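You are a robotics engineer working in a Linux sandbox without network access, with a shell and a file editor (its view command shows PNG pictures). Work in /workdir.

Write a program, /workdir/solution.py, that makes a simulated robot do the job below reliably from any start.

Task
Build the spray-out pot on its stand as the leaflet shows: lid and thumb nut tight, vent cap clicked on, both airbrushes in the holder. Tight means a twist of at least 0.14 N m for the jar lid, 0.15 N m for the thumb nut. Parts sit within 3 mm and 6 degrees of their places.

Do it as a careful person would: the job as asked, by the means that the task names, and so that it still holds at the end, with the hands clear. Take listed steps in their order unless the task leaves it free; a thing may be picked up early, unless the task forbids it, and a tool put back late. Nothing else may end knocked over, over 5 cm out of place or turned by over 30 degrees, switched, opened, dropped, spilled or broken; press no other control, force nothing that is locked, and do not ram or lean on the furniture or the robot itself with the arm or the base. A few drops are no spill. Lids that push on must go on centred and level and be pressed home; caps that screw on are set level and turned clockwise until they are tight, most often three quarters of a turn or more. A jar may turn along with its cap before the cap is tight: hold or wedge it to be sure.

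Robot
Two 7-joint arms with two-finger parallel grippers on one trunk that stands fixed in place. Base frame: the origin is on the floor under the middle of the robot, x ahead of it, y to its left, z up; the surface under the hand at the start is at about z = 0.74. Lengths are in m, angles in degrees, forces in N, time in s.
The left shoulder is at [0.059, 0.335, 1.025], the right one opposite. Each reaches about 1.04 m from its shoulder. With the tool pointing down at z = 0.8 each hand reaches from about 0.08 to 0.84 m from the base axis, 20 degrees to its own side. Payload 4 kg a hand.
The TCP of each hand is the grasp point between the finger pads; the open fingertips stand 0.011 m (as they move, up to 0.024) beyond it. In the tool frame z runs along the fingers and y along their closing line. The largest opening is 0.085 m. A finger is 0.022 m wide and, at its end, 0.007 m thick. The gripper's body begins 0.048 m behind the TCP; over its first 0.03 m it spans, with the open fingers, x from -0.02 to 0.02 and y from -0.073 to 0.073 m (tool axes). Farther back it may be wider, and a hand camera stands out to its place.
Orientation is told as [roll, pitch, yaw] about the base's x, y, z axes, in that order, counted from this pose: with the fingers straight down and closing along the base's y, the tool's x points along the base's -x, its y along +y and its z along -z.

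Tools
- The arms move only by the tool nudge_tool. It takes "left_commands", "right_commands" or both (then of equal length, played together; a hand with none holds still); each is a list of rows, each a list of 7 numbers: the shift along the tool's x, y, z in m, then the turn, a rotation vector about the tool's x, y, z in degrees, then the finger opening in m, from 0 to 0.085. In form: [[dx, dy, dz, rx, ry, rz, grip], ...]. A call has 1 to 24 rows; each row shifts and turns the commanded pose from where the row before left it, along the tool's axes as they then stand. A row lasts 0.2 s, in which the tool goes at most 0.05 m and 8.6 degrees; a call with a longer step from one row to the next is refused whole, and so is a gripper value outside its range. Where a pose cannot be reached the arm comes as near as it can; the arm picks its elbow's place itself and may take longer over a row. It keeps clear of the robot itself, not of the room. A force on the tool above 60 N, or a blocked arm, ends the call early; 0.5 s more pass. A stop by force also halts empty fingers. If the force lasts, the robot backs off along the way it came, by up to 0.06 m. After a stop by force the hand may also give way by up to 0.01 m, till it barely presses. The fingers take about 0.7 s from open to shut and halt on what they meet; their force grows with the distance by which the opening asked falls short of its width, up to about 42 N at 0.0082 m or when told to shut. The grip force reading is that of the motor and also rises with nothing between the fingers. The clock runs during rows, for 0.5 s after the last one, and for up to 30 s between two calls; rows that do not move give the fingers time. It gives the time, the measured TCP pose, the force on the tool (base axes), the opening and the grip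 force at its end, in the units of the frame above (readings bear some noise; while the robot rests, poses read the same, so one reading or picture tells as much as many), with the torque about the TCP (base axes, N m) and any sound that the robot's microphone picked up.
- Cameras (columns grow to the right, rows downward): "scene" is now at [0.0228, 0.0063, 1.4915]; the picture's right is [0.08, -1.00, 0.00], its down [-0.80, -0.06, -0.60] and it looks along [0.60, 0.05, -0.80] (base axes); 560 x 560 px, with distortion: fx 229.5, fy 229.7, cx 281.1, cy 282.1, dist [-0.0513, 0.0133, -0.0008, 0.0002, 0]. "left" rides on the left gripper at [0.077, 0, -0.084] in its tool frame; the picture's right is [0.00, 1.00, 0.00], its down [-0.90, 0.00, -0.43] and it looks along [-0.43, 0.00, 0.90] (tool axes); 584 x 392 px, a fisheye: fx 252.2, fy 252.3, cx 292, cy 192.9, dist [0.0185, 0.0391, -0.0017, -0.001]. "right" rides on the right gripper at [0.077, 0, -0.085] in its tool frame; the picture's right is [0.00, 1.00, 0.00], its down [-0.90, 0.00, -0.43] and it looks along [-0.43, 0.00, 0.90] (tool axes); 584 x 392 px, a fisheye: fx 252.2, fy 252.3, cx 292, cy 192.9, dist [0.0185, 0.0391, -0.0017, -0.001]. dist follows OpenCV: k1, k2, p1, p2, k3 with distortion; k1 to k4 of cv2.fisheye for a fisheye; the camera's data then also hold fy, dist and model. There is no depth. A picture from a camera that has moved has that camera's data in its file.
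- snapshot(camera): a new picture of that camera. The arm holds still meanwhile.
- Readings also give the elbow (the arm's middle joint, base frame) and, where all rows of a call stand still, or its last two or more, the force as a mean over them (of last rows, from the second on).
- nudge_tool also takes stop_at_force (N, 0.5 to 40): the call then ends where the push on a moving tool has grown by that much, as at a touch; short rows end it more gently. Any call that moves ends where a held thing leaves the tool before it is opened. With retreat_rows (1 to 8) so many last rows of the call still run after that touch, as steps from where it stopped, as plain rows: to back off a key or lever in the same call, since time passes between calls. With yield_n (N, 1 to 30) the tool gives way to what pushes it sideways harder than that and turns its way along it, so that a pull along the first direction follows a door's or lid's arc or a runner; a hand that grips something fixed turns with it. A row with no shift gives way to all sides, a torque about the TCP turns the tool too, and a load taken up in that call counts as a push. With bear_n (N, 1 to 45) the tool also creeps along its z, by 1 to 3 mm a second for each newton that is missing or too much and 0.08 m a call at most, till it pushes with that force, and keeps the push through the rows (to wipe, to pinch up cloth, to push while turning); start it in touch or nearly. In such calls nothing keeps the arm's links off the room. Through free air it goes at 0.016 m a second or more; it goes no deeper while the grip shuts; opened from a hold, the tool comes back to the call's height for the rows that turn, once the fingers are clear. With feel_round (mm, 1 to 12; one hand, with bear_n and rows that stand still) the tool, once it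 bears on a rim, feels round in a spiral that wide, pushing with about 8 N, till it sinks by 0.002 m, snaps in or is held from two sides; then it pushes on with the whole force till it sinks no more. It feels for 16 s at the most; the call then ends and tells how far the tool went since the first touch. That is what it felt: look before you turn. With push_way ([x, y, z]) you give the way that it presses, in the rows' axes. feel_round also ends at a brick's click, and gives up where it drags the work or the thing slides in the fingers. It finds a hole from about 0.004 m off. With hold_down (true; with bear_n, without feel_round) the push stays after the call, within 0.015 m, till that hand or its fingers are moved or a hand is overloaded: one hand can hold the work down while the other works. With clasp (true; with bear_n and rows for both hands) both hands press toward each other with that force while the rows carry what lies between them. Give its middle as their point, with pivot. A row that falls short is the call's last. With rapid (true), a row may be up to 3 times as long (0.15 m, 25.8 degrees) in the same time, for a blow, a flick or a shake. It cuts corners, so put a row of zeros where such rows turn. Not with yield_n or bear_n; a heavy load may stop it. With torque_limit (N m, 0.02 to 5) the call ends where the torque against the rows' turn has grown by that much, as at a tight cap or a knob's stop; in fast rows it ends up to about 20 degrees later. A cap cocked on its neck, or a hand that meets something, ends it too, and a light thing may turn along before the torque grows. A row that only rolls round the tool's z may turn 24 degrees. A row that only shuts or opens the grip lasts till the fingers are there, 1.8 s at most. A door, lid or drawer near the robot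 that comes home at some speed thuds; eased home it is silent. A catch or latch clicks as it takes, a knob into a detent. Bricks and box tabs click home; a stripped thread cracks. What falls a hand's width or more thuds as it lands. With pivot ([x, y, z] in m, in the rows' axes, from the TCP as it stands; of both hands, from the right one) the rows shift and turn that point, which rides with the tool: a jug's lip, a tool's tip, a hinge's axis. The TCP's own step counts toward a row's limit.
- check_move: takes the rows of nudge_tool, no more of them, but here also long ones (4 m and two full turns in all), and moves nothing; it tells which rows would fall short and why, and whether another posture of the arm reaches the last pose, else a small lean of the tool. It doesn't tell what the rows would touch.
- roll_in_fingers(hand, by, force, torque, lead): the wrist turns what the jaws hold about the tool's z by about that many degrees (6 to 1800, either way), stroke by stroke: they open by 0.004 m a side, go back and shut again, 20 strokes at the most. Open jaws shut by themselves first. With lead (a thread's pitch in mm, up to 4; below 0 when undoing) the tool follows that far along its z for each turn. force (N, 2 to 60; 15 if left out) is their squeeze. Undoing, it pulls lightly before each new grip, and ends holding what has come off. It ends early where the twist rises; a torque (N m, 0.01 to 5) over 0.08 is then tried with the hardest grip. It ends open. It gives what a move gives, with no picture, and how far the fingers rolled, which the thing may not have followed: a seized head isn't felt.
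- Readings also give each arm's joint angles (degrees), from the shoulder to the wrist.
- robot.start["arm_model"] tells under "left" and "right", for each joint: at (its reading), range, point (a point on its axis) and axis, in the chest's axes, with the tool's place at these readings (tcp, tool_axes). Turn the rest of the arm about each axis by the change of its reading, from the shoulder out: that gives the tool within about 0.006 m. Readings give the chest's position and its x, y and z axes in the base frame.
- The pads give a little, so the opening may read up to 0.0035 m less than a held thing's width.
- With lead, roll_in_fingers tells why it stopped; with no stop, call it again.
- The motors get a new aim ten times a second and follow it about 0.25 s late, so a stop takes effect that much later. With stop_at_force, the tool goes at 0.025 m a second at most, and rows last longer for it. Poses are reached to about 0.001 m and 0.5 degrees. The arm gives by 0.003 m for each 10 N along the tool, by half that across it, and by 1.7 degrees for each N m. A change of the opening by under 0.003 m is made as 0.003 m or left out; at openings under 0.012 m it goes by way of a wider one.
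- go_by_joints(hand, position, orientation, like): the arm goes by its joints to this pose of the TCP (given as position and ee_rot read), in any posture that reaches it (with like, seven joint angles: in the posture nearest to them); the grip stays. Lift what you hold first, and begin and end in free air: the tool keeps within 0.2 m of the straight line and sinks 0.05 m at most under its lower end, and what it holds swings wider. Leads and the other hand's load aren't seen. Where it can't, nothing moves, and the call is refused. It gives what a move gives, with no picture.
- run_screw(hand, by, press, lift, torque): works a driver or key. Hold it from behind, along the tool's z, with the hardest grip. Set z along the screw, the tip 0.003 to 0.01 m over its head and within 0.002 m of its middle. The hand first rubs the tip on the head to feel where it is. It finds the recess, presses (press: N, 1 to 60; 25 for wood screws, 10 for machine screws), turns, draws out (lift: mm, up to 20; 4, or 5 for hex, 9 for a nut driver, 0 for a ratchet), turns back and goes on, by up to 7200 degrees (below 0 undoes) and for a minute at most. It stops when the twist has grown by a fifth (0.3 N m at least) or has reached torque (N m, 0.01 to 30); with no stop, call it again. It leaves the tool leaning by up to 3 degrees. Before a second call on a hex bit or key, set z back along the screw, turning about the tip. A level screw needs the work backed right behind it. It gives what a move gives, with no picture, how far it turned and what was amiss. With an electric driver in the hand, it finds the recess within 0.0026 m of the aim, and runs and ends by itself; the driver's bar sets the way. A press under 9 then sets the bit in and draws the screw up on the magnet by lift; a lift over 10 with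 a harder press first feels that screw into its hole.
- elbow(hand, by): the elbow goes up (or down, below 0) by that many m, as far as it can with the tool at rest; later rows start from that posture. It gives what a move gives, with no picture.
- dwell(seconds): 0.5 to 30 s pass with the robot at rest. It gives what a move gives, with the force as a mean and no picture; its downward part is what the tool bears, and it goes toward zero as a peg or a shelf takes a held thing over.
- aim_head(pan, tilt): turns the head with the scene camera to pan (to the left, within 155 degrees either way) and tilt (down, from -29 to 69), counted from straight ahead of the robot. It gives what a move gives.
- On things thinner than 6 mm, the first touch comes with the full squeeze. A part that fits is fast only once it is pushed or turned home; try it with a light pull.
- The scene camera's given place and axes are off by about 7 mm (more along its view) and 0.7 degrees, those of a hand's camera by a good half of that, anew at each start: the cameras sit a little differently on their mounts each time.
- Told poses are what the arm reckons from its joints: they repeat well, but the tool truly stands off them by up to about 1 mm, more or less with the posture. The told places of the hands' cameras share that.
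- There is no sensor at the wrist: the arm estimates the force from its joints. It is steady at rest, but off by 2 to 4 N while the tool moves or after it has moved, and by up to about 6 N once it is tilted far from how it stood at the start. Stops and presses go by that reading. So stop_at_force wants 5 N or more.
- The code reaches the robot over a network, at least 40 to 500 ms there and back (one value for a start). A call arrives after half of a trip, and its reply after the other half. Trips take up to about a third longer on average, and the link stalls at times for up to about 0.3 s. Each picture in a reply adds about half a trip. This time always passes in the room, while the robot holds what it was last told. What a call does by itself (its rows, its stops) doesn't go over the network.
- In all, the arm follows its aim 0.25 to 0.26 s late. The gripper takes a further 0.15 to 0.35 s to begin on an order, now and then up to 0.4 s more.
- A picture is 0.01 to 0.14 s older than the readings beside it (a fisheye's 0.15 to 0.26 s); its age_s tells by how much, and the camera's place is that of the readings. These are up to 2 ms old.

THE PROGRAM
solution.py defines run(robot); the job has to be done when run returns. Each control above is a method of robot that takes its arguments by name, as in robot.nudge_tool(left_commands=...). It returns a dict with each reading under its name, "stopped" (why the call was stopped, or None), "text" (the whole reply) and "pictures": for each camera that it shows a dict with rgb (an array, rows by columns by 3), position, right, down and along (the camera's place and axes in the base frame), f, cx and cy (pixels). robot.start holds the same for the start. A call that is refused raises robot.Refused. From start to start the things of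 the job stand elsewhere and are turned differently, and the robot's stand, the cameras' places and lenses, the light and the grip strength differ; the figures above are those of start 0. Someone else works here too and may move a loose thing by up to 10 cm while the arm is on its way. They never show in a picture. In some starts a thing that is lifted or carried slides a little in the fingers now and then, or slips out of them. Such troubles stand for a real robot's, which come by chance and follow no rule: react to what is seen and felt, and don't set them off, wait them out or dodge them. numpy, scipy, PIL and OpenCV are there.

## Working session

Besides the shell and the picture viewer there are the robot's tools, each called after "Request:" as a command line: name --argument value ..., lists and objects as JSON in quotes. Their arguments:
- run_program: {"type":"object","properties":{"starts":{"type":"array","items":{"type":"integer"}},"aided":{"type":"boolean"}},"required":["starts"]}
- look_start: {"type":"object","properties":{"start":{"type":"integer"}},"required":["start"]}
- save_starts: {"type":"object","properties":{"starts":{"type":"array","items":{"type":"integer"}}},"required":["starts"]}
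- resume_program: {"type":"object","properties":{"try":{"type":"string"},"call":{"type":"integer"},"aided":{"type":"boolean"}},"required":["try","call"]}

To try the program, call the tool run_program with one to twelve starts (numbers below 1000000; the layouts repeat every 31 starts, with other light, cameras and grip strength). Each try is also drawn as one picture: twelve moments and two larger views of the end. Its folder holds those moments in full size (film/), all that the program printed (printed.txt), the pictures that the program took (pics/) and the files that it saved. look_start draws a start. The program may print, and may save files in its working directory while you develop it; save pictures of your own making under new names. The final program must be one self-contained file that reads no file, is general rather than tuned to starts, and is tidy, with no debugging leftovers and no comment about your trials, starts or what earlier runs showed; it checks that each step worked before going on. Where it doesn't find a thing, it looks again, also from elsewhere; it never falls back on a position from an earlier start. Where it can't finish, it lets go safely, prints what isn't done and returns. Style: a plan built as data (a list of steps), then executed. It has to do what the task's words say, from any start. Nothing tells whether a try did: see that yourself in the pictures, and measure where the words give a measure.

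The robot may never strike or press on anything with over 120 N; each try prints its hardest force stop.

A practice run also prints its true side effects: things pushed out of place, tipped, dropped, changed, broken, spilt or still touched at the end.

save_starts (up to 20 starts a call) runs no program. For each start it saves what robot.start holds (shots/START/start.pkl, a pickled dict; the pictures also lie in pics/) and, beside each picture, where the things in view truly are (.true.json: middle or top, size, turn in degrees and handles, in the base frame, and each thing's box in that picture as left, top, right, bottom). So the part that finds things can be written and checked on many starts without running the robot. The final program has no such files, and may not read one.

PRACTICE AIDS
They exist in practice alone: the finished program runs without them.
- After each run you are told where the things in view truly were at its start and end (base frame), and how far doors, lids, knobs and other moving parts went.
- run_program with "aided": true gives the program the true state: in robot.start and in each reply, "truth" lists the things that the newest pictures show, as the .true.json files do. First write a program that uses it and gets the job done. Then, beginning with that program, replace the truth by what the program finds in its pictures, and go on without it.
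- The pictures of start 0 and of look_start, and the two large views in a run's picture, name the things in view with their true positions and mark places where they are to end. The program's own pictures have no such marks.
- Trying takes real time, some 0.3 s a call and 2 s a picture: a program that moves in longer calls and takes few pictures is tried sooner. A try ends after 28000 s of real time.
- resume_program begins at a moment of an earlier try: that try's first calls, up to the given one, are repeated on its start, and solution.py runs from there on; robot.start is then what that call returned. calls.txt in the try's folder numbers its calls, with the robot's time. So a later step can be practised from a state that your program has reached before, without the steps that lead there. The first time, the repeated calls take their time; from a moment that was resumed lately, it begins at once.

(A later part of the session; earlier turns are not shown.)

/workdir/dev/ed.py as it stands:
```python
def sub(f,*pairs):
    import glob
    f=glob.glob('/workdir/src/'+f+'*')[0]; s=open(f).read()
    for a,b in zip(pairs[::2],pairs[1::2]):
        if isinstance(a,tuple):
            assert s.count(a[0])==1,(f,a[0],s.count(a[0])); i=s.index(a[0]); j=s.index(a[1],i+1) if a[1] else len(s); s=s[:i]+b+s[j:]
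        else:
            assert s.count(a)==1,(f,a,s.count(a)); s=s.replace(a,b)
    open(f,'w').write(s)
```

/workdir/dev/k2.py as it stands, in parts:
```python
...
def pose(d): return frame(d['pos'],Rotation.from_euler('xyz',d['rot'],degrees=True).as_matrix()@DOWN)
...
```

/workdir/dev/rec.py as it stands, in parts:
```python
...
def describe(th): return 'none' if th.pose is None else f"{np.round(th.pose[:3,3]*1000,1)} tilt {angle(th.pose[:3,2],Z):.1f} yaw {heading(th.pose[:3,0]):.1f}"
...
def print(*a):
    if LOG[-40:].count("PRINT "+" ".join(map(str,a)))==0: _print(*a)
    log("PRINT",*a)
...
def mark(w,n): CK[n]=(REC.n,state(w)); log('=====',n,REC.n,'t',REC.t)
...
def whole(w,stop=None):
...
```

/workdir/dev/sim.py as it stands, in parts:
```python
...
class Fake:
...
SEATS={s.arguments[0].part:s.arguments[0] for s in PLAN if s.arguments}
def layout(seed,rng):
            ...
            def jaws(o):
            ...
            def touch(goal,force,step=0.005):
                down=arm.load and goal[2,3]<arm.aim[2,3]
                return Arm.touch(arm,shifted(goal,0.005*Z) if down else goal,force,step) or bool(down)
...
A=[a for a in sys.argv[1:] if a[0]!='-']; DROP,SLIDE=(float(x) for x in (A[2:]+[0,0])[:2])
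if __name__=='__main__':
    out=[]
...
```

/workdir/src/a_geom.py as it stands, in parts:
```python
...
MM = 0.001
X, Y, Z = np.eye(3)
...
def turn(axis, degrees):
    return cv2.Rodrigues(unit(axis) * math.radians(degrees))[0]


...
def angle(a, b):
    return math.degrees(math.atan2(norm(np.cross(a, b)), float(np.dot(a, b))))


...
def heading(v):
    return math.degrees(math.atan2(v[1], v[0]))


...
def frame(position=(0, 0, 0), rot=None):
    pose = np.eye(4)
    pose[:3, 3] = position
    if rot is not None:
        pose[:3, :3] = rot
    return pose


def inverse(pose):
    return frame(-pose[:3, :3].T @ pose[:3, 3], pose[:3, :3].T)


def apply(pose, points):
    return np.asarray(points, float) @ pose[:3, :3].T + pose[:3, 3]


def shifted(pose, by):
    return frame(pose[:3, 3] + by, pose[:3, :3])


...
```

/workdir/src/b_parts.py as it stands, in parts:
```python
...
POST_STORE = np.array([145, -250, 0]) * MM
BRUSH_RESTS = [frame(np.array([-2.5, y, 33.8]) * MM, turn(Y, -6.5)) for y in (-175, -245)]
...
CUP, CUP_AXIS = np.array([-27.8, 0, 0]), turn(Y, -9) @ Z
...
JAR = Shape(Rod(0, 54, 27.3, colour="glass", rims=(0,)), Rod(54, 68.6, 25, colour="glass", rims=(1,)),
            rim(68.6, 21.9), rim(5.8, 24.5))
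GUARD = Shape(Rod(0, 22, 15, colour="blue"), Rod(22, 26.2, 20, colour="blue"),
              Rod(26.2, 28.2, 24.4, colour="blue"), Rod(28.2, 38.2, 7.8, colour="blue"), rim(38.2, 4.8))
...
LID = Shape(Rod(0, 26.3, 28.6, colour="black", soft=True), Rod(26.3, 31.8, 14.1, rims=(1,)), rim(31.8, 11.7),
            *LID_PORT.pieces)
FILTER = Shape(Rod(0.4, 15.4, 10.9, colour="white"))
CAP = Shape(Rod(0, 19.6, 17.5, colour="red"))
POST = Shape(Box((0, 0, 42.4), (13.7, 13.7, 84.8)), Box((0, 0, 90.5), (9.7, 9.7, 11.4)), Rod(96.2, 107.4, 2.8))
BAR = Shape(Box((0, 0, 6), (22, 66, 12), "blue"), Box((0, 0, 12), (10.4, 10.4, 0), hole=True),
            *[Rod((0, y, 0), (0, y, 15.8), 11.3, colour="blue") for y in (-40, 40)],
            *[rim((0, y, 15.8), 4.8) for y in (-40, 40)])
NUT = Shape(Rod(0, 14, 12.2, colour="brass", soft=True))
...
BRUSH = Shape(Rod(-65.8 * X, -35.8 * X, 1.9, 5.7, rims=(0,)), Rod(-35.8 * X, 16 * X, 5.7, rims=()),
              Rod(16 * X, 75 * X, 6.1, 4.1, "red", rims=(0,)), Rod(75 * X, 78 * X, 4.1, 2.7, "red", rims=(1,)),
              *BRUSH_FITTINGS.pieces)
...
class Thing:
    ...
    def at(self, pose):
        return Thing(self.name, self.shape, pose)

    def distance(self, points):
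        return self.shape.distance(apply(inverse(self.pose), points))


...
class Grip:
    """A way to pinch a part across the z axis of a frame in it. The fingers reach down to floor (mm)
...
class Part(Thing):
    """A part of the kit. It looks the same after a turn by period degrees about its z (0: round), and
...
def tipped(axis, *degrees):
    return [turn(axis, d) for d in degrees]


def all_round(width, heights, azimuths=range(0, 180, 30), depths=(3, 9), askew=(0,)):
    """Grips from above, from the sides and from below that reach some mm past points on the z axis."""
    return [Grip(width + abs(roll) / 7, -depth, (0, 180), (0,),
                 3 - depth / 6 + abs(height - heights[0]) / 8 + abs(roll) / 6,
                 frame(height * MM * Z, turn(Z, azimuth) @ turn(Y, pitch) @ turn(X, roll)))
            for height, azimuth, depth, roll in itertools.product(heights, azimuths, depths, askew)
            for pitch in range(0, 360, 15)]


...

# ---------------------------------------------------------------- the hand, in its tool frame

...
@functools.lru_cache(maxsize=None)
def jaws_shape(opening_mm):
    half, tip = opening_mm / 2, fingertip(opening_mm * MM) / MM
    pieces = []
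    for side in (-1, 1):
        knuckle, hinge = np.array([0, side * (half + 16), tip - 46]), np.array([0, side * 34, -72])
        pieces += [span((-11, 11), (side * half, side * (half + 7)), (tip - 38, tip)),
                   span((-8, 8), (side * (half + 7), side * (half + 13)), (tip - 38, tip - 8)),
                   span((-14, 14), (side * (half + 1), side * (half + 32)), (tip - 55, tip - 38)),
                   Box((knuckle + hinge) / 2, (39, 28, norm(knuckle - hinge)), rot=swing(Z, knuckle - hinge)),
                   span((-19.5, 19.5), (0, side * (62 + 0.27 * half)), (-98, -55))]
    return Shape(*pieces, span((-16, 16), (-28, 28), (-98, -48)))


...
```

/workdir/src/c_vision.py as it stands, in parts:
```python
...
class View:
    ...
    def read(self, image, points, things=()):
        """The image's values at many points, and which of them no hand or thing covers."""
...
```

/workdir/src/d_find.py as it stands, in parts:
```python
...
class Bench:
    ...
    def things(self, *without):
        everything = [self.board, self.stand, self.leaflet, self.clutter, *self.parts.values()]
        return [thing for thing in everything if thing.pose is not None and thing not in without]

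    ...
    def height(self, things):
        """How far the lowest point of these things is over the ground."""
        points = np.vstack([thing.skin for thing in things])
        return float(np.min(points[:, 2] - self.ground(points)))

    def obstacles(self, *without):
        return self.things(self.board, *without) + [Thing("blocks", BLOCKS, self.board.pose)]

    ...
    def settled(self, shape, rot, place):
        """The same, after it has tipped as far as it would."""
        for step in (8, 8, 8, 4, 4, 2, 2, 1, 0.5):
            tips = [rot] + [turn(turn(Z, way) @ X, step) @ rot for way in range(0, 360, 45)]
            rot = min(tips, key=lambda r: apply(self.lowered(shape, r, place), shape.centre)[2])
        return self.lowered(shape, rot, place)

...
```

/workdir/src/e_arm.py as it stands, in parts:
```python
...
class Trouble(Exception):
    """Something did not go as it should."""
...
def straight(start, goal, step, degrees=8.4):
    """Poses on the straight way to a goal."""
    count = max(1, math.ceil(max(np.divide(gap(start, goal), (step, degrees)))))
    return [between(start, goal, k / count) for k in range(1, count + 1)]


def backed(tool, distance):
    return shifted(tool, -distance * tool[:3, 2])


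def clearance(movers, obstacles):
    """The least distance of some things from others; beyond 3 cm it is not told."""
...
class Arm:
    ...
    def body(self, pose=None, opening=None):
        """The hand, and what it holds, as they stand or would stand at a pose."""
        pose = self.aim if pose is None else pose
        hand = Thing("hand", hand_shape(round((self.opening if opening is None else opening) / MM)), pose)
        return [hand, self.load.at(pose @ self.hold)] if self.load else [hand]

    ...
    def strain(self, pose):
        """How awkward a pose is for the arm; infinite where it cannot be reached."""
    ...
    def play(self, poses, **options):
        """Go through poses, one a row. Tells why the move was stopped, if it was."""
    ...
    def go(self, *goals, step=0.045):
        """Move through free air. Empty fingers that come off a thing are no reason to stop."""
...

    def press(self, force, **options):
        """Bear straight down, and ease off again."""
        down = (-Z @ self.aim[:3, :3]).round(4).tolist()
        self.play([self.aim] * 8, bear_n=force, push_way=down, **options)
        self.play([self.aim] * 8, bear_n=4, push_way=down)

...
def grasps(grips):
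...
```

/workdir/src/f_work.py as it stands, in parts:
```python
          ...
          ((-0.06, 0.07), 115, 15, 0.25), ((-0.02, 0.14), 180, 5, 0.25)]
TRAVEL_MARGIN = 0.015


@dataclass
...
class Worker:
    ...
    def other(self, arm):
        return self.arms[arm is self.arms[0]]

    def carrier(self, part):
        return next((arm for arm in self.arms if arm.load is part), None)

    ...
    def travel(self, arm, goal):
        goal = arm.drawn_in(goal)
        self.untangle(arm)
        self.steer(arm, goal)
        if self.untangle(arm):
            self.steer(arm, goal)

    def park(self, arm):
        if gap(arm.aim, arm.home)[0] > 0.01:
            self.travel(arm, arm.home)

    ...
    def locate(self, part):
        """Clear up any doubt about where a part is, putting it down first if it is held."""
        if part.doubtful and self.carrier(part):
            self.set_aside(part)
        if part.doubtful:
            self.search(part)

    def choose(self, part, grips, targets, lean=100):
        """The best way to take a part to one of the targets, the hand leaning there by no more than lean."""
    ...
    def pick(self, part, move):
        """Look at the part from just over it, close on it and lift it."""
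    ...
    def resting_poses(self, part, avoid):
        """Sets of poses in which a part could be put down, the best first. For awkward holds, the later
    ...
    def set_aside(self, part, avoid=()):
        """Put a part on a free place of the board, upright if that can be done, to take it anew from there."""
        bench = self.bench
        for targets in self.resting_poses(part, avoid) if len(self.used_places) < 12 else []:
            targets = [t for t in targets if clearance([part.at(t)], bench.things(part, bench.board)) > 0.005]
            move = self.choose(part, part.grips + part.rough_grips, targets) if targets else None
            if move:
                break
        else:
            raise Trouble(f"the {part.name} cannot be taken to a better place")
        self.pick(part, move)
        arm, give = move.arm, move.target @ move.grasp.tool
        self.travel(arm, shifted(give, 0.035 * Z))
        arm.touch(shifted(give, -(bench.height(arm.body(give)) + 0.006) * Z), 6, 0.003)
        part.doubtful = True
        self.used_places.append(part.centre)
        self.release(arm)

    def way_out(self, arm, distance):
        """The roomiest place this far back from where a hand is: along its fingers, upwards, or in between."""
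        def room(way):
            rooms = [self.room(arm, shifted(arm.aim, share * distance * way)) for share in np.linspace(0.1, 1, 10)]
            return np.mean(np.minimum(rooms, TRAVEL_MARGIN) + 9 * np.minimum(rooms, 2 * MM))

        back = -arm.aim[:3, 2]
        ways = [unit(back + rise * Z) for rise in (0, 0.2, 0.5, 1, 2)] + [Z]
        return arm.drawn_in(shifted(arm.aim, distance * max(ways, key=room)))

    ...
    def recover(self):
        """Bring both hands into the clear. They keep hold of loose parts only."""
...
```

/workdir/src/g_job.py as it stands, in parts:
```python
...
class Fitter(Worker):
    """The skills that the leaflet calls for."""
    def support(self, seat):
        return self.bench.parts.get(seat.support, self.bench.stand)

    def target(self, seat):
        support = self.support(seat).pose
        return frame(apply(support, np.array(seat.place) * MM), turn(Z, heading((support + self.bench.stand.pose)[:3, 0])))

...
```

```bash
cd /workdir/dev && cat > drops.py <<'EOF'
"""Share of random landings from which a part can be taken.  drops.py N [part]"""
import sys; ARGS=sys.argv[1:]; sys.argv=sys.argv[:1]
from sim import *
ORDER=list(SEATS)
def scene(seed,name):
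    rng=np.random.default_rng(seed); B=layout(seed,rng); w=Fitter(Fake()); w.bench=B
    for a in w.arms: a.aim=a.home
    for n in ORDER[:ORDER.index(name)]:
        s=SEATS[n]; B.parts[n].pose=shifted(w.target(s),-Z*MM*(s.thread.pitch*s.thread.turns if s.thread else 0)); B.parts[n].support=w.support(s)
    p=B.parts[name]; c=p.centre+np.clip(rng.uniform(-.4,1.2),0,1)*(w.target(SEATS[name])[:3,3]-p.centre)
    rest=p.rests[rng.integers(len(p.rests))]
    for k in range(300):
        rot=turn(Z,rng.uniform(0,360))@rest@turn(Z,rng.uniform(0,360)*(not p.period))
        q=B.settled(p.shape,rot,c+rng.normal(0,.025+k*0.001,3))
        if clearance([p.at(q)],B.obstacles(p))>0.0005: break
    p.pose=q
    if not p.period: p.pose=p.pose@frame(rot=turn(Z,heading(-Z@p.pose[:3,:3])))
    return w,p
def takes(w,p):
    b=w.bench; obs=b.obstacles(p)
    for g in grasps(p.grips+p.rough_grips):
        take=p.pose@g.tool
        if take[2,2]>-0.3: continue
        for arm in w.arms:
            if max(arm.strain(take),arm.strain(backed(take,.05)))==math.inf: continue
            hands=[arm.body(backed(take,k),g.width+.012)[0] for k in (0,.025,.05)]
            if b.height(hands[:1])>.0004 and clearance(hands,obs)>.0012 and all(clearance(arm.body(take,g.width+sp)[:1],[p])>-0.3*MM for sp in (.003,.012)): return True
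            break
    return False
def one(a):
    seed,name=a; w,p=scene(seed,name); b=w.bench; res='notake'
    if takes(w,p):
        res='noput'
        for targets in w.resting_poses(p,()):
            targets=[t for t in targets if clearance([p.at(t)], b.things(p,b.board))>0.005]
            if targets and w.choose(p,p.grips+p.rough_grips,targets): res='ok'; break
    near=[f'{o.name}:{clearance([p],[o])*1000:.0f}' for o in b.obstacles(p) if clearance([p],[o])<0.025]
    return seed,name,res,np.round(apply(inverse(b.board.pose),p.centre)*1000),round(angle(p.pose[:3,2],Z)),near
if __name__=='__main__':
    names=[n for n in ORDER if len(ARGS)<2 or any(a in n for a in ARGS[1:])]; cnt=collections.Counter()
    for r in Pool(2).imap(one,[(s,n) for n in names for s in range(int(ARGS[0]))]):
        cnt[r[1],r[2]]+=1
        if r[2]!='ok': sys.stdout.write(' '.join(map(str,r))+'\n'); sys.stdout.flush()
    sys.stdout.write(str(dict(cnt))+'\n')
EOF
time python3 drops.py 40
```

```text
0 post notake [ 178. -226.    7.] 90 ['leaflet:23', 'blocks:12']
1 post notake [-97. -64.   5.] 92 []
2 post notake [ 205. -298.    3.] 88 ['leaflet:7', 'blocks:18']
11 post notake [ 177. -256.    7.] 90 ['leaflet:10', 'blocks:4']
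14 post notake [  38. -150.    7.] 90 ['stand:16', 'first airbrush:18', 'blocks:9']
18 post notake [  56. -105.    7.] 90 ['stand:4', 'thumb nut:17']
33 post notake [ 126. -222.    7.] 90 ['blocks:8']
34 post notake [  65. -130.    7.] 90 ['stand:2']
1 holder bar notake [ 64. -91.   8.] 0 ['stand:4', 'first airbrush:25']
20 holder bar notake [70.  4.  8.] 0 ['stand:3']
22 holder bar notake [73. 27.  8.] 0 ['stand:8']
36 holder bar notake [ 61. -33.  11.] 90 ['stand:1']
3 thumb nut notake [ 63. -60.  12.] 90 ['stand:6']
8 thumb nut notake [ -13. -124.   12.] 90 ['stand:2', 'blocks:18']
18 thumb nut notake [ -17. -136.   12.] 90 ['stand:11', 'blocks:9']
29 thumb nut notake [100.  32.  12.] 90 []
Still running in the background as job /tmp/bash_jobs.1000/bf11930e292a (pid 7547).
```

```bash
sleep 120; cat /tmp/bash_jobs.1000/bf11930e292a/stdout | tail -n +17; cat /tmp/bash_jobs.1000/bf11930e292a/stderr; cat /tmp/bash_jobs.1000/bf11930e292a/rc; cd /workdir; grep -h "slipped\|has slid" runs/02[3579]_*/printed.txt | sed 's/.*: //' | sort | uniq -c; ls -d runs/02[3579]_* | wc -l
```

```text
{('jar', 'ok'): 40, ('splash guard', 'ok'): 40, ('lid', 'ok'): 40, ('filter', 'ok'): 40, ('vent cap', 'ok'): 40, ('post', 'notake'): 8, ('post', 'ok'): 32, ('holder bar', 'ok'): 36, ('holder bar', 'notake'): 4, ('thumb nut', 'ok'): 36, ('thumb nut', 'notake'): 4, ('first airbrush', 'ok'): 40, ('second airbrush', 'ok'): 40}

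real	10m38.045s
user	20m40.431s
sys	0m5.456s
0
      2 the filter has slid in the fingers
      2 the first airbrush has slid in the fingers
      2 the first airbrush has slipped out of the fingers
      1 the holder bar has slipped out of the fingers
      2 the lid has slid in the fingers
      1 the second airbrush has slid in the fingers
      4 the second airbrush has slipped out of the fingers
      4 the thumb nut has slipped out of the fingers
40
```

```bash
cd /workdir && rm -rf src_bak2 && cp -r src src_bak2 && cd dev && python3 - <<'EOF'
exec(open('/workdir/dev/ed.py').read())
sub('b',('def all_round(','# ---------------------------------------------------------------- the hand'),'''def all_round(width, heights, azimuths=range(0, 180, 30), depths=(3, 9), askew=(0,), base=np.eye(4)):
    """Grips from above, from the sides and from below that reach some mm past points on a frame's z axis."""
    return [Grip(width + abs(roll) / 7, -depth, (0, 180), (0,),
                 3 - depth / 6 + abs(height - heights[0]) / 8 + abs(roll) / 6,
                 base @ frame(height * MM * Z, turn(Z, azimuth) @ turn(Y, pitch) @ turn(X, roll)))
            for height, azimuth, depth, roll in itertools.product(heights, azimuths, depths, askew)
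            for pitch in range(0, 360, 15)]


def disc_grips(diameter, height):
    """Grips across a short cylinder, and on its two faces."""
    middle = frame(height / 2 * MM * Z, turn(X, 90))
    return all_round(diameter, height * np.array([0.5, 0.2, 0.8])) + all_round(height, [0], [0], base=middle)


def make_airbrush(name):
    ends, leans = (0, 180), (0, 10, -10, 20, -20)

    def from_the_side(places, rolls, pitches):
        return [Grip(11, floor, ends, pitches, 2.5 + (abs(x) - 22) / 12 + (floor + 5) / 2,
                     frame(x * MM * X, turn(X, side * roll)))
                for x, side, roll, floor in itertools.product(places, (-1, 1), rolls, (-5, -3.5))]

    grips = [Grip(12, -9, ends, leans, 0, frame(4 * MM * X))]
    grips += [Grip(12, -9, ends, leans, 1.5, frame(19 * MM * X, turn(X, roll))) for roll in (-12, 12)]
    grips += from_the_side((22, 32, 42), range(70, 101, 5), (0, 12, -12, 24))
    grips += [Grip(23, floor, (90, 270), (0,), 1 + (floor + 6) / 4,
                   frame((CUP + 25.5 * CUP_AXIS) * MM, turn(Y, -9) @ turn(X, roll)))
              for roll in range(-100, 101, 10) for floor in (-6, -4.5, -3)]
    rough_grips = from_the_side((22, 32, 42, 56, -44), (40, 55, 85, 115, 130), (0, 20, -20, 40, -40))
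    rough_grips += all_round(11.6, [-19], [90], (3, 5))
    return Part(name, BRUSH, None, 0.42, 360, grips, rough_grips, tipped(X, 80, -80), BRUSH_RESTS)


def make_post():
    grips = [Grip(13.9, 52, (0, 90, 180, 270)), *all_round(13.9, [62], (0, 90), (3, 5.5))]
    rough_grips = all_round(13.9, (42, 20, 6, 78), (0, 90), (3, 5.5), (0, -15, 15))
    return Part("post", POST, None, 0.33, 90, grips, rough_grips, tipped(Y, 90), [frame(POST_STORE)])


def make_bar():
    lengthwise = frame(6 * MM * Z, turn(X, 90))
    grips = [Grip(22, 2, (90, 270))]
    grips += [Grip(16, -7, (90, 270), (0, 15, -15, 30, -30), 3, frame(np.array([0, y, 7.9]) * MM, turn(Y, side)))
              for y in (-40, 40) for side in (-90, 90)]
    rough_grips = all_round(22, (6, 3, 9), [90], (2.3, 3.5, 5), range(-24, 25, 8))
    rough_grips += all_round(22.6, (0, -42, 42), (70, 90, 110), [4], base=lengthwise)
    rough_grips += all_round(12, (0, -16, 16), [0], base=lengthwise)
    return Part("holder bar", BAR, None, 0.5, 180, grips, rough_grips, tipped(Y, 0, 90, 180))


def make_parts():
    past_the_port = (0, 20, 40, 140, 160, 180, 200, 220, 320, 340)
    parts = [
        make_post(),
        Part("lid", LID, None, 0.3, 360, [Grip(57.2, 12, past_the_port)],
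             all_round(57.2, (13, 5, 21), range(0, 180, 20)), tipped(Y, 0, 90, 180)),
        make_bar(),
        Part("splash guard", GUARD, None, 0.48, 0, [Grip(16, 29.7), Grip(30, 5, cost=4)],
             all_round(30, (8, 2)) + all_round(49, [27]), tipped(Y, 0, 71, 149, 180)),
        Part("vent cap", CAP, None, 0.5, 0, [Grip(35, 9.5)], all_round(35, (10, 4, 16)), tipped(Y, 0, 90)),
        make_airbrush("first airbrush"),
        make_airbrush("second airbrush"),
        Part("thumb nut", NUT, None, 0.36, 0, [Grip(24.6, 3)], disc_grips(24.6, 14), tipped(Y, 0, 90)),
        Part("filter", FILTER, None, 0.45, 0, [Grip(22, 7.5)], disc_grips(22, 15.6), tipped(Y, 0, 90)),
        Part("jar", JAR, None, 0.2, 0, [Grip(55, 33)], all_round(55, (34, 20, 44), depths=[10]), tipped(Y, 0, 90, 180)),
    ]
    return {part.name: part for part in parts}


''')
EOF
sed -i "s/        res='noput'/        res='noput' if '-p' in ARGS else 'ok'/; s/for targets in w.resting_poses(p,()):/for targets in w.resting_poses(p,()) if '-p' in ARGS else []:/" drops.py; time timeout 550 python3 drops.py 80 post bar nut airbrush
```

```text
0 post notake [ 178. -226.    7.] 90 ['leaflet:23', 'blocks:12']
14 post notake [  38. -150.    7.] 90 ['stand:16', 'first airbrush:18', 'blocks:9']
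34 post notake [  65. -130.    7.] 90 ['stand:2']
44 post notake [  62. -105.    7.] 90 ['stand:9', 'holder bar:5']
45 post notake [  21. -139.    7.] 90 ['stand:21', 'first airbrush:21', 'blocks:14']
47 post notake [ -45. -120.    7.] 90 ['stand:3', 'second airbrush:1', 'blocks:18']
49 post notake [  10. -127.    7.] 90 ['stand:8', 'blocks:23']
50 post notake [ 239. -273.    1.] 90 ['leaflet:7']
68 post notake [  59. -126.    7.] 90 ['stand:2']
20 holder bar notake [70.  4.  8.] 0 ['stand:3']
22 holder bar notake [73. 27.  8.] 0 ['stand:8']
36 holder bar notake [ 61. -33.  11.] 90 ['stand:1']
55 holder bar notake [ 64. -57.   8.] 0 ['stand:1']
3 thumb nut notake [ 63. -60.  12.] 90 ['stand:6']
8 thumb nut notake [ -13. -124.   12.] 90 ['stand:2', 'blocks:18']
41 thumb nut notake [ 63. -70.  12.] 90 ['stand:5']
46 thumb nut notake [ -22. -124.   12.] 90 ['stand:1', 'blocks:18']
49 thumb nut notake [ 60. -38.  12.] 90 ['stand:2']
58 thumb nut notake [55. 10. 12.] 90 ['stand:2']
66 thumb nut notake [54.  9. 12.] 90 ['stand:1', 'jar:25']
60 first airbrush notake [ -33. -137.    7.] 84 ['stand:7', 'blocks:14']
47 second airbrush notake [  24. -138.    7.] 84 ['stand:8', 'blocks:8']
{('post', 'notake'): 9, ('post', 'ok'): 71, ('holder bar', 'ok'): 76, ('holder bar', 'notake'): 4, ('thumb nut', 'ok'): 73, ('thumb nut', 'notake'): 7, ('first airbrush', 'ok'): 79, ('first airbrush', 'notake'): 1, ('second airbrush', 'ok'): 79, ('second airbrush', 'notake'): 1}
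real	2m30.449s
user	4m58.253s
sys	0m0.233s
```

```bash
cd /workdir/dev && python3 - <<'EOF'
exec(open('/workdir/dev/ed.py').read())
sub('f','''        else:
            raise Trouble(f"the {part.name} cannot be taken to a better place")
        self.pick(part, move)
''','''        else:
            if not self.carrier(part):
                self.drag(part)
            raise Trouble(f"the {part.name} cannot be taken to a better place")
        self.pick(part, move)
''','''    def way_out(self, arm, distance):''','''    def drag(self, part):
        """Set the shut fingertips on a part that has no room for a grasp, and draw it into the open."""
        obstacles, top = self.bench.obstacles(part), part.centre
        while part.distance(top[None])[0] < 0:
            top = top + 0.5 * MM * Z

        def rooms(thing, way):
            return np.array([clearance([thing.at(shifted(thing.pose, share * way))], obstacles)
                             for share in np.linspace(0, 1, 5)])

        ways = [DRAG_LENGTH * turn(Z, yaw) @ X for yaw in range(0, 360, 15)]
        way = max(ways, key=lambda way: rooms(part, way).mean() + 3 * rooms(part, way).min()
                  + min(self.bench.height([part.at(shifted(part.pose, way))]), 0))
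        touches = [grasp.tool for grasp in grasps([Grip(0, 0, pitches=(0, 45, -45, 60), base=frame(top))])]
        options = [(arm.strain(pose) + arm.strain(shifted(pose, way)) + angle(pose[:3, 2], -Z) / 30, arm, pose)
                   for arm, pose in itertools.product(self.arms, touches)]
        for cost, arm, pose in sorted(options, key=lambda option: option[0]):
            hand = arm.body(pose, 0)[0]
            if cost < math.inf and min(*rooms(hand, way), *rooms(hand, -0.04 * pose[:3, 2])) > 1.5 * MM:
                self.park(self.other(arm))
                arm.jaws(0)
                self.travel(arm, backed(pose, 0.04))
                part.pose, part.doubtful = shifted(part.pose, way), True
                if arm.touch(backed(pose, -0.004), 6, 0.003):
                    arm.bear(straight(arm.aim, shifted(arm.aim, way), 0.003), 10)
                arm.go(self.way_out(arm, 0.04), step=0.012)
                return

    def way_out(self, arm, distance):''','TRAVEL_MARGIN = 0.015\n','TRAVEL_MARGIN = 0.015\nDRAG_LENGTH = 0.045\n')
sub('e',('    def press(self, force','    def jaws'),'''    def bear(self, poses, force, **options):
        """Go through poses, pushing straight down with a force."""
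        self.play(poses, bear_n=force, push_way=(-Z @ self.aim[:3, :3]).round(4).tolist(), **options)

    def press(self, force, **options):
        """Bear straight down, and ease off again."""
        self.bear([self.aim] * 8, force, **options)
        self.bear([self.aim] * 8, 4)

''')
EOF
cat x9.py rs.py; cat > x12.py <<'EOF'
@experiment
def run(w):
    b=w.bench
    for n in ('thumb nut','holder bar','first airbrush','second airbrush','splash guard','filter'):
        p=b.parts[n]; c=p.centre; mark(w,n)
        try:
            w.drag(p); e=p.centre; w.locate(p); print(n,'asked',np.round((e-c)*1000),'went',np.round((p.centre-c)*1000),describe(p))
        except Trouble as t: print(n,t); w.recover()
EOF
cd /workdir; python3 dev/rs.py 029_start24 1 x12.py
```

```text
@experiment
def run(w):
    b=w.bench
    for name,rests in (('vent cap',(90,180)),('thumb nut',(90,180)),('lid',(90,180)),('filter',(90,)),('holder bar',(90,180)),('splash guard',(71,149)),('post',(90,)),('jar',(90,))):
        p=b.parts[name]; keep=p.rests,p.stores
        for r in rests:
            p.rests,p.stores=tipped(Y,r),[]
            try:
                w.set_aside(p); V=[]
                for e,d in ((70,.26),(50,.21),(50,.21),(40,.21)): V.append(w.look_at(p,w.arms,V,e,d))
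                b.track(p,V,leeway(3,4),leeway(10,30)); p.doubtful=False
                if not p.period: p.pose=p.pose@frame(rot=turn(Z,heading(-Z@p.pose[:3,:3])))
            except Trouble as t: print(name,r,t); w.recover()
        p.rests,p.stores=keep
    w.withdraw()
# usage: rs.py run checkpoint script  -> solution.py with embedded state
import sys,pickle,base64,zlib,glob
n,st=pickle.load(open(f'/workdir/runs/{sys.argv[1]}/ck.pkl','rb'))[sys.argv[2]]
src=''.join(open(f).read() for f in sorted(glob.glob('/workdir/src/*.py')))+open('/workdir/dev/rec.py').read()
src+=f"\nRESUME=({sys.argv[2]!r},{n},pickle.loads(zlib.decompress(base64.b64decode({base64.b64encode(zlib.compress(pickle.dumps(st)))!r}))))\n"+open('/workdir/dev/'+sys.argv[3]).read()
open('/workdir/solution.py','w').write(src); compile(src,'s','exec'); print('call',n)
call 41
```

Request:
resume_program --try "029_start24" --call 41 --aided true

```text
start 24: the program ran to its end; ended at 297 s after 130 calls; force stops 0; side effects: none; picture: runs/030_start24/film.png
truly, at the start (base frame, m): jar middle [0.712, 0.249, 0.78], turned -82.0 degrees; splash guard middle [0.438, 0.067, 0.759], turned -102.0 degrees; vent filter middle [0.49, 0.026, 0.754], turned 160.0 degrees; square post middle [0.708, -0.25, 0.8], turned -90.0 degrees; holder bar middle [0.665, 0.001, 0.754], turned -62.0 degrees; red-handled airbrush middle [0.566, -0.174, 0.78], turned -90.0 degrees; red-handled airbrush middle [0.447, -0.235, 0.75], turned -17.0 degrees; jar lid middle [0.494, 0.193, 0.763], turned 38.0 degrees; vent cap middle [0.692, 0.156, 0.756], turned 8.0 degrees; thumb nut middle [0.745, -0.043, 0.753], turned -98.0 degrees; pot stand middle [0.563, 0.0, 0.765], turned -90.0 degrees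; pot board middle [0.608, 0.0, 0.751], turned -90.0 degrees; ink middle [0.488, -0.495, 0.777], turned -90.0 degrees; pot leaflet middle [0.878, 0.007, 0.873], turned -91.0 degrees
truly, at the end (base frame, m): jar middle [0.709, 0.245, 0.78], turned -84.0 degrees; splash guard middle [0.432, 0.087, 0.759], turned -119.0 degrees; vent filter middle [0.451, 0.027, 0.751], turned 161.0 degrees; square post middle [0.691, -0.254, 0.8], turned -92.0 degrees; holder bar middle [0.655, -0.002, 0.754], turned -64.0 degrees; red-handled airbrush middle [0.551, -0.173, 0.78], turned -94.0 degrees; red-handled airbrush middle [0.421, -0.28, 0.747], turned -50.0 degrees; jar lid middle [0.49, 0.195, 0.763], turned 36.0 degrees; thumb nut middle [0.735, -0.046, 0.753], turned -100.0 degrees; pot stand middle [0.553, 0.0, 0.765], turned -92.0 degrees; pot board middle [0.597, -0.001, 0.751], turned -92.0 degrees; ink middle [0.488, -0.495, 0.777], turned -90.0 degrees; thinner middle [0.493, -0.565, 0.777], turned -90.0 degrees; fixative middle [0.558, -0.53, 0.777], turned -90.0 degrees; folded white t-shirt middle [0.353, -0.71, 0.771], turned -89.0 degrees; folded white t-shirt middle [0.363, -0.706, 0.75], turned -91.0 degrees
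thumb nut asked [-23. -39.   0.] went [-0.  1.  0.] [745.3 -42.1 746.2] tilt 0.0 yaw 54.1
holder bar asked [23. 39.  0.] went [-1.  1.  0.] [664.8   1.5 746.2] tilt 0.0 yaw -152.5
first airbrush the right arm was stopped: it fell short
second airbrush asked [-12. -43.   0.] went [116.  66.  28.] [ 557.1 -168.4  779.2] tilt 26.0 yaw -1.4
splash guard asked [12. 43.  0.] went [-6. 21.  1.] [449.6  80.9 753.5] tilt 71.6 yaw 159.0
filter asked [-45.   0.   0.] went [-39.   2.  -1.] [454.2  27.6 744.9] tilt 20.9 yaw -180.0
```

```bash
cd /workdir && grep -E "=====|bear_n|stop_at" runs/030_start24/log.txt | cut -c1-260
```

```text
===== thumb nut 41 t 0
  #45 t68.9 nudge r n15 {'stop_at_force': 6} [0.7463, -0.0514, 0.7856] [-0.1, 45.2, -90.3] F [0.1, 0.2, 5.1] T [-0.36, 0.08, 0.05] op 0.0 25.8 
===== holder bar 65 t 97.7
  #71 t116.9 nudge l n15 {'stop_at_force': 6} [0.6656, 0.0006, 0.7817] [0.2, 0.1, 105.1] F [0.3, 0.5, 5.5] T [-0.02, 0.12, 0.1] op 0.0 25.9 
===== first airbrush 90 t 144.0
  #98 t166.4 nudge r n15 {'stop_at_force': 6} [0.5676, -0.1741, 0.8222] [0.0, 0.0, 89.9] F [2.3, 0.3, 0.7] T [-0.25, 0.38, -0.06] op 0.0 20.1 stopped in row 13 (right hand): TOUCH
  #99 t170.2 nudge r n16 {'bear_n': 10} [0.535, -0.1672, 0.8207] [-1.3, 0.0, 89.6] F [16.6, -4.3, 12.1] T [0.11, 0.21, -0.13] op 0.0 25.7 
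===== second airbrush 104 t 176.1
  #107 t182.8 nudge r n15 {'stop_at_force': 6} [0.4465, -0.2346, 0.7805] [0.1, 0.0, 75.2] F [0.1, -0.5, -0.3] T [0.19, -0.09, 0.02] op 0.0 29.6 stopped in row 15 (right hand): TOUCH
  #108 t186.3 nudge r n15 {'bear_n': 10} [0.4364, -0.2773, 0.7766] [-0.3, 0.0, 75.1] F [0.9, 3.0, 8.5] T [-0.37, 0.21, -0.12] op 0.0 28.8 
===== splash guard 124 t 207.8
  #130 t224.2 nudge l n15 {'stop_at_force': 6} [0.4385, 0.0661, 0.8075] [0.0, 0.1, 30.1] F [1.0, 0.0, 2.5] T [0.02, -0.1, 0.15] op 0.0 25.5 stopped in row 15 (left hand): TOUCH
  #131 t227.8 nudge l n15 {'bear_n': 10} [0.4505, 0.1112, 0.8028] [0.0, 0.0, 30.2] F [0.6, 0.8, 5.1] T [0.12, -0.1, 0.14] op 0.0 28.9 
===== filter 148 t 253.3
  #154 t273.4 nudge l n15 {'stop_at_force': 6} [0.4907, 0.0255, 0.7856] [0.0, -0.1, 30.0] F [0.6, -0.3, 0.8] T [0.01, 0.15, 0.07] op 0.0 28.5 stopped in row 15 (left hand): TOUCH
  #155 t277.0 nudge l n15 {'bear_n': 10} [0.45, 0.0256, 0.7877] [-0.5, -0.3, 30.2] F [5.4, 1.0, 11.9] T [0.31, 0.24, -0.1] op 0.0 25.8 
```

```bash
cd /workdir/dev && python3 - <<'EOF'
exec(open('/workdir/dev/ed.py').read())
sub('f','''                if arm.touch(backed(pose, -0.004), 6, 0.003):
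                    arm.bear(straight(arm.aim, shifted(arm.aim, way), 0.003), 10)
''','''                arm.touch(backed(pose, -0.005), 6, 0.003)
                arm.bear(straight(arm.aim, shifted(arm.aim, way), 0.003), 8, stop_at_force=10)
''')
EOF
sed -i "s/'first airbrush','second airbrush','splash guard','filter'/'second airbrush','vent cap'/" x12.py; cd /workdir; python3 dev/rs.py 029_start24 1 x12.py
```

```text
call 41
```

Request:
resume_program --try "029_start24" --call 41 --aided true

```text
start 24: the program ran to its end; ended at 249 s after 100 calls; force stops 0; side effects: none; picture: runs/031_start24/film.png
truly, at the start (base frame, m): jar middle [0.712, 0.249, 0.78], turned -82.0 degrees; splash guard middle [0.438, 0.067, 0.759], turned -102.0 degrees; vent filter middle [0.49, 0.026, 0.754], turned 160.0 degrees; square post middle [0.708, -0.25, 0.8], turned -90.0 degrees; holder bar middle [0.665, 0.001, 0.754], turned -62.0 degrees; red-handled airbrush middle [0.566, -0.174, 0.78], turned -90.0 degrees; red-handled airbrush middle [0.447, -0.235, 0.75], turned -17.0 degrees; jar lid middle [0.494, 0.193, 0.763], turned 38.0 degrees; vent cap middle [0.692, 0.156, 0.756], turned 8.0 degrees; thumb nut middle [0.745, -0.043, 0.753], turned -98.0 degrees; pot stand middle [0.563, 0.0, 0.765], turned -90.0 degrees; pot board middle [0.608, 0.0, 0.751], turned -90.0 degrees; ink middle [0.488, -0.495, 0.777], turned -90.0 degrees; pot leaflet middle [0.878, 0.007, 0.873], turned -91.0 degrees
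truly, at the end (base frame, m): jar middle [0.712, 0.249, 0.78], turned -82.0 degrees; splash guard middle [0.438, 0.067, 0.759], turned -102.0 degrees; vent filter middle [0.49, 0.026, 0.754], turned 160.0 degrees; square post middle [0.708, -0.25, 0.8], turned -90.0 degrees; holder bar middle [0.688, 0.04, 0.754], turned -62.0 degrees; red-handled airbrush middle [0.566, -0.174, 0.78], turned -90.0 degrees; red-handled airbrush middle [0.414, -0.228, 0.747], turned -58.0 degrees; jar lid middle [0.494, 0.193, 0.763], turned 38.0 degrees; vent cap middle [0.735, 0.166, 0.756], turned 8.0 degrees; thumb nut middle [0.74, -0.052, 0.753], turned -99.0 degrees; pot board middle [0.608, 0.0, 0.751], turned -90.0 degrees; pot stand middle [0.563, 0.0, 0.765], turned -90.0 degrees; pot leaflet middle [0.878, 0.007, 0.873], turned -91.0 degrees; ink middle [0.488, -0.495, 0.777], turned -90.0 degrees; thinner middle [0.493, -0.565, 0.777], turned -90.0 degrees; fixative middle [0.558, -0.53, 0.777], turned -90.0 degrees
thumb nut asked [-23. -39.   0.] went [-6. -9.  0.] [739.7 -52.8 746.2] tilt 0.0 yaw 36.0
holder bar asked [23. 39.  0.] went [23. 39.  0.] [688.6  40.  746.2] tilt 0.0 yaw -152.1
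second airbrush asked [-43.  12.   0.] went [-34.   8.  -3.] [ 412.  -233.5  747.6] tilt 83.7 yaw 64.5
vent cap asked [43. 12.  0.] went [42. 10.  1.] [734.8 165.8 746.8] tilt 0.6 yaw 28.0
```

```bash
cd /workdir && grep -E "=====|bear_n|stop_at" runs/031_start24/log.txt | cut -c1-260; cat > dev/x13.py <<'EOF'
@experiment
def run(w):
    p=w.bench.parts['first airbrush']; p.rough_grips=[]
    whole(w)
EOF
python3 dev/rs.py 029_start28 12 x13.py
```

```text
===== thumb nut 41 t 0
  #45 t69.0 nudge r n16 {'stop_at_force': 6} [0.7457, -0.0533, 0.786] [0.0, 44.7, -90.0] F [-0.2, 1.1, 0.4] T [-0.11, 0.07, 0.03] op 0.0 22.7 stopped in row 16 (right hand): TOUCH
  #46 t70.7 nudge r n15 {'bear_n': 8, 'stop_at_force': 10} [0.7409, -0.0626, 0.7858] [0.7, 45.2, -89.5] F [1.2, 2.8, -0.2] T [-0.08, 0.21, -0.01] op 0.0 20.1 stopped in row 6 (right hand): TOUCH
===== holder bar 66 t 99.2
  #72 t118.4 nudge l n15 {'stop_at_force': 6} [0.6674, 0.0015, 0.7816] [0.0, -0.3, 105.2] F [1.2, 0.8, 1.8] T [-0.13, 0.25, 0.06] op 0.0 26.5 stopped in row 15 (left hand): TOUCH
  #73 t122.0 nudge l n15 {'bear_n': 8, 'stop_at_force': 10} [0.6907, 0.0401, 0.7816] [-0.3, 0.0, 105.2] F [-0.4, -0.1, 9.3] T [-0.05, -0.11, 0.07] op 0.0 28.7 
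===== second airbrush 92 t 150.7
  #100 t173.6 nudge r n15 {'stop_at_force': 6} [0.4474, -0.2345, 0.7807] [-0.1, 0.0, 75.2] F [0.9, 0.0, 1.7] T [-0.2, 0.23, 0.06] op 0.0 20.2 stopped in row 15 (right hand): TOUCH
  #101 t177.1 nudge r n15 {'bear_n': 8, 'stop_at_force': 10} [0.4066, -0.2235, 0.7775] [-0.6, 0.0, 75.2] F [3.1, -1.3, 9.6] T [-0.13, -0.11, -0.06] op 0.0 20.9 
===== vent cap 117 t 198.7
  #124 t220.7 nudge l n16 {'stop_at_force': 6} [0.6925, 0.1557, 0.7893] [0.2, -0.2, -149.9] F [0.9, -0.6, 1.2] T [0.07, 0.12, 0.13] op 0.0 25.8 stopped in row 16 (left hand): TOUCH
  #125 t224.2 nudge l n15 {'bear_n': 8, 'stop_at_force': 10} [0.7359, 0.1656, 0.789] [0.4, -0.1, -149.9] F [-2.1, -1.1, 9.3] T [-0.1, -0.08, 0.01] op 0.0 26.4 
call 433
```

```bash
cd /workdir && sed -i 's/0.003), 8, stop_at_force=10)/0.003), 8, stop_at_force=14)/' src/f_work.py && python3 dev/rs.py 029_start28 12 x13.py
```

```text
call 433
```

Request:
resume_program --try "029_start28" --call 433 --aided true

```text
start 28: the program ran to its end; ended at 1169 s after 171 calls; force stops 0; side effects: none; picture: runs/032_start28/film.png
truly, at the start (base frame, m): jar middle [0.74, 0.294, 0.78], turned 8.0 degrees; splash guard middle [0.588, 0.294, 0.765], turned -47.0 degrees; vent filter middle [0.511, 0.067, 0.752], turned 8.0 degrees; square post middle [0.758, -0.25, 0.8], turned -90.0 degrees; holder bar middle [0.694, 0.034, 0.754], turned 92.0 degrees; red-handled airbrush middle [0.616, -0.175, 0.78], turned -90.0 degrees; red-handled airbrush middle [0.618, -0.373, 0.747], turned 9.0 degrees; jar lid middle [0.537, 0.202, 0.763], turned -131.0 degrees; vent cap middle [0.733, 0.204, 0.756], turned 51.0 degrees; thumb nut middle [0.767, -0.09, 0.753], turned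 41.0 degrees; pot stand middle [0.613, 0.0, 0.765], turned -90.0 degrees; pad box middle [0.573, 0.505, 0.754], turned -2.0 degrees; pot board middle [0.658, 0.0, 0.751], turned -90.0 degrees
truly, at the end (base frame, m): jar middle [0.613, 0.062, 0.792], turned -125.0 degrees; square post middle [0.612, -0.058, 0.812], turned -90.0 degrees; holder bar middle [0.611, -0.058, 0.851], turned 87.0 degrees; red-handled airbrush middle [0.618, -0.018, 0.875], turned -91.0 degrees; red-handled airbrush middle [0.615, -0.098, 0.874], turned -91.0 degrees; jar lid middle [0.611, 0.062, 0.833], turned -90.0 degrees; vent cap middle [0.613, 0.062, 0.853], turned 34.0 degrees; thumb nut middle [0.611, -0.058, 0.862], turned 72.0 degrees; ink middle [0.538, -0.495, 0.777], turned -90.0 degrees; thinner middle [0.543, -0.565, 0.777], turned -90.0 degrees; pad box middle [0.573, 0.505, 0.754], turned -2.0 degrees; fixative middle [0.608, -0.53, 0.777], turned -90.0 degrees; polish tin middle [0.563, 0.585, 0.753], turned -90.0 degrees; folded white t-shirt middle [0.403, -0.71, 0.771], turned -89.0 degrees; lacquer bottle middle [0.598, 0.665, 0.777], turned -90.0 degrees; folded white t-shirt middle [0.413, -0.706, 0.75], turned -91.0 degrees
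truly, parts that move: brown carton right wall turns from 90 (shut) to 0 (open) degrees: 2 at the start, 2 to 2 on the way, 2 at the end; brown carton right top flap turns from 90 (shut) to 0 (open) degrees: -0 at the start, -0 to -0 on the way, -0 at the end
set the first airbrush into the holder: the first airbrush has slipped out of the fingers
done
```

```bash
cd /workdir && grep -E "^(=====|PRINT|CHOOSE|FIND|CHECK|INSERTED)|bear_n" runs/032_start28/log.txt | cut -c1-200 | uniq -f3 | head -40
```

```text
===== 12 433 t 0
CHOOSE first airbrush right cost 2.0 open 0.045 take-tilt 25 give-tilt 22 tool [-34.4   6.1  41.8] postures [  0.519  47.54  -34.188 210.639] [  0.661  82.995 -20.89  223.122] 0.2s
PRINT set the first airbrush into the holder: the first airbrush has slipped out of the fingers
FIND first airbrush True [ 531.9 -147.8  753.1] tilt 91.4 yaw 9.4 [np.float64(0.61), np.float64(0.54), np.float64(0.31)] err [ 0.2 -0.2  1.1] true tilt 91 yaw 85.0 1.8s
CHOOSE first airbrush right cost 2.7 open 0.045 take-tilt 1 give-tilt 90 tool [-31.8 -17.9  25.2] postures [ 0.492 39.227 -1.91  80.823] [  0.541  90.904  88.126 163.243] 0.3s
CHOOSE first airbrush right cost 2.7 open 0.045 take-tilt 1 give-tilt 90 tool [-31.8 -17.9  25.2] postures [ 0.492 39.227 -1.91  80.823] [  0.541  90.904  88.126 163.243] 0.4s
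  #488 t1004.4 nudge r n8 {'bear_n': 10, 'feel_round': 3} [0.5804, -0.036, 0.8958] [-90.6, -80.6, -175.9] F [-1.1, 3.0, 8.5] T [-0.15, -0.1, -0.31] op 0.0224 42.0 the right tool went since the first t
  #489 t1006.6 nudge r n8 {'bear_n': 4} [0.5803, -0.0365, 0.8962] [-89.1, -81.1, -176.8] F [-0.9, 2.4, 3.2] T [-0.26, -0.01, -0.23] op 0.0224 41.4 
INSERTED first airbrush proud -4.8
CHECK first airbrush True [-1.4  1.6  0. ]
===== 13 495 t 1011.5
CHOOSE second airbrush None 0.3s
CHOOSE second airbrush right cost 2.7 open 0.045 take-tilt 16 give-tilt 70 tool [-32.7  16.8  31.2] postures [  0.675  79.228 -10.42  207.887] [  0.61   84.273  68.674 302.365] 0.4s
INSERTED second airbrush proud -0.8
CHECK second airbrush False [-0.1 -0.7  1.5]
CHOOSE second airbrush right cost 3.2 open 0.045 take-tilt 22 give-tilt 22 tool [-34.4   6.1  41.8] postures [  0.68   86.25   20.62  258.044] [  0.618  75.121 -21.897  43.698] 0.4s
INSERTED second airbrush proud 0.1
CHECK second airbrush True [-0.1  0.   0.1]
===== 14 563 t 1110.3
CHECK first airbrush False [-2.2 -1.1  0.9]
CHOOSE first airbrush right cost 1.4 open 0.045 take-tilt 14 give-tilt 9 tool [-34.6   0.   42.9] postures [ 0.572 51.829 -8.665 55.379] [ 0.605 61.099 -5.961 51.913] 0.2s
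INSERTED first airbrush proud -4.0
CHECK first airbrush True [-1.5  0.9  0.2]
===== 99 596 t 1152.6
PRINT done
```

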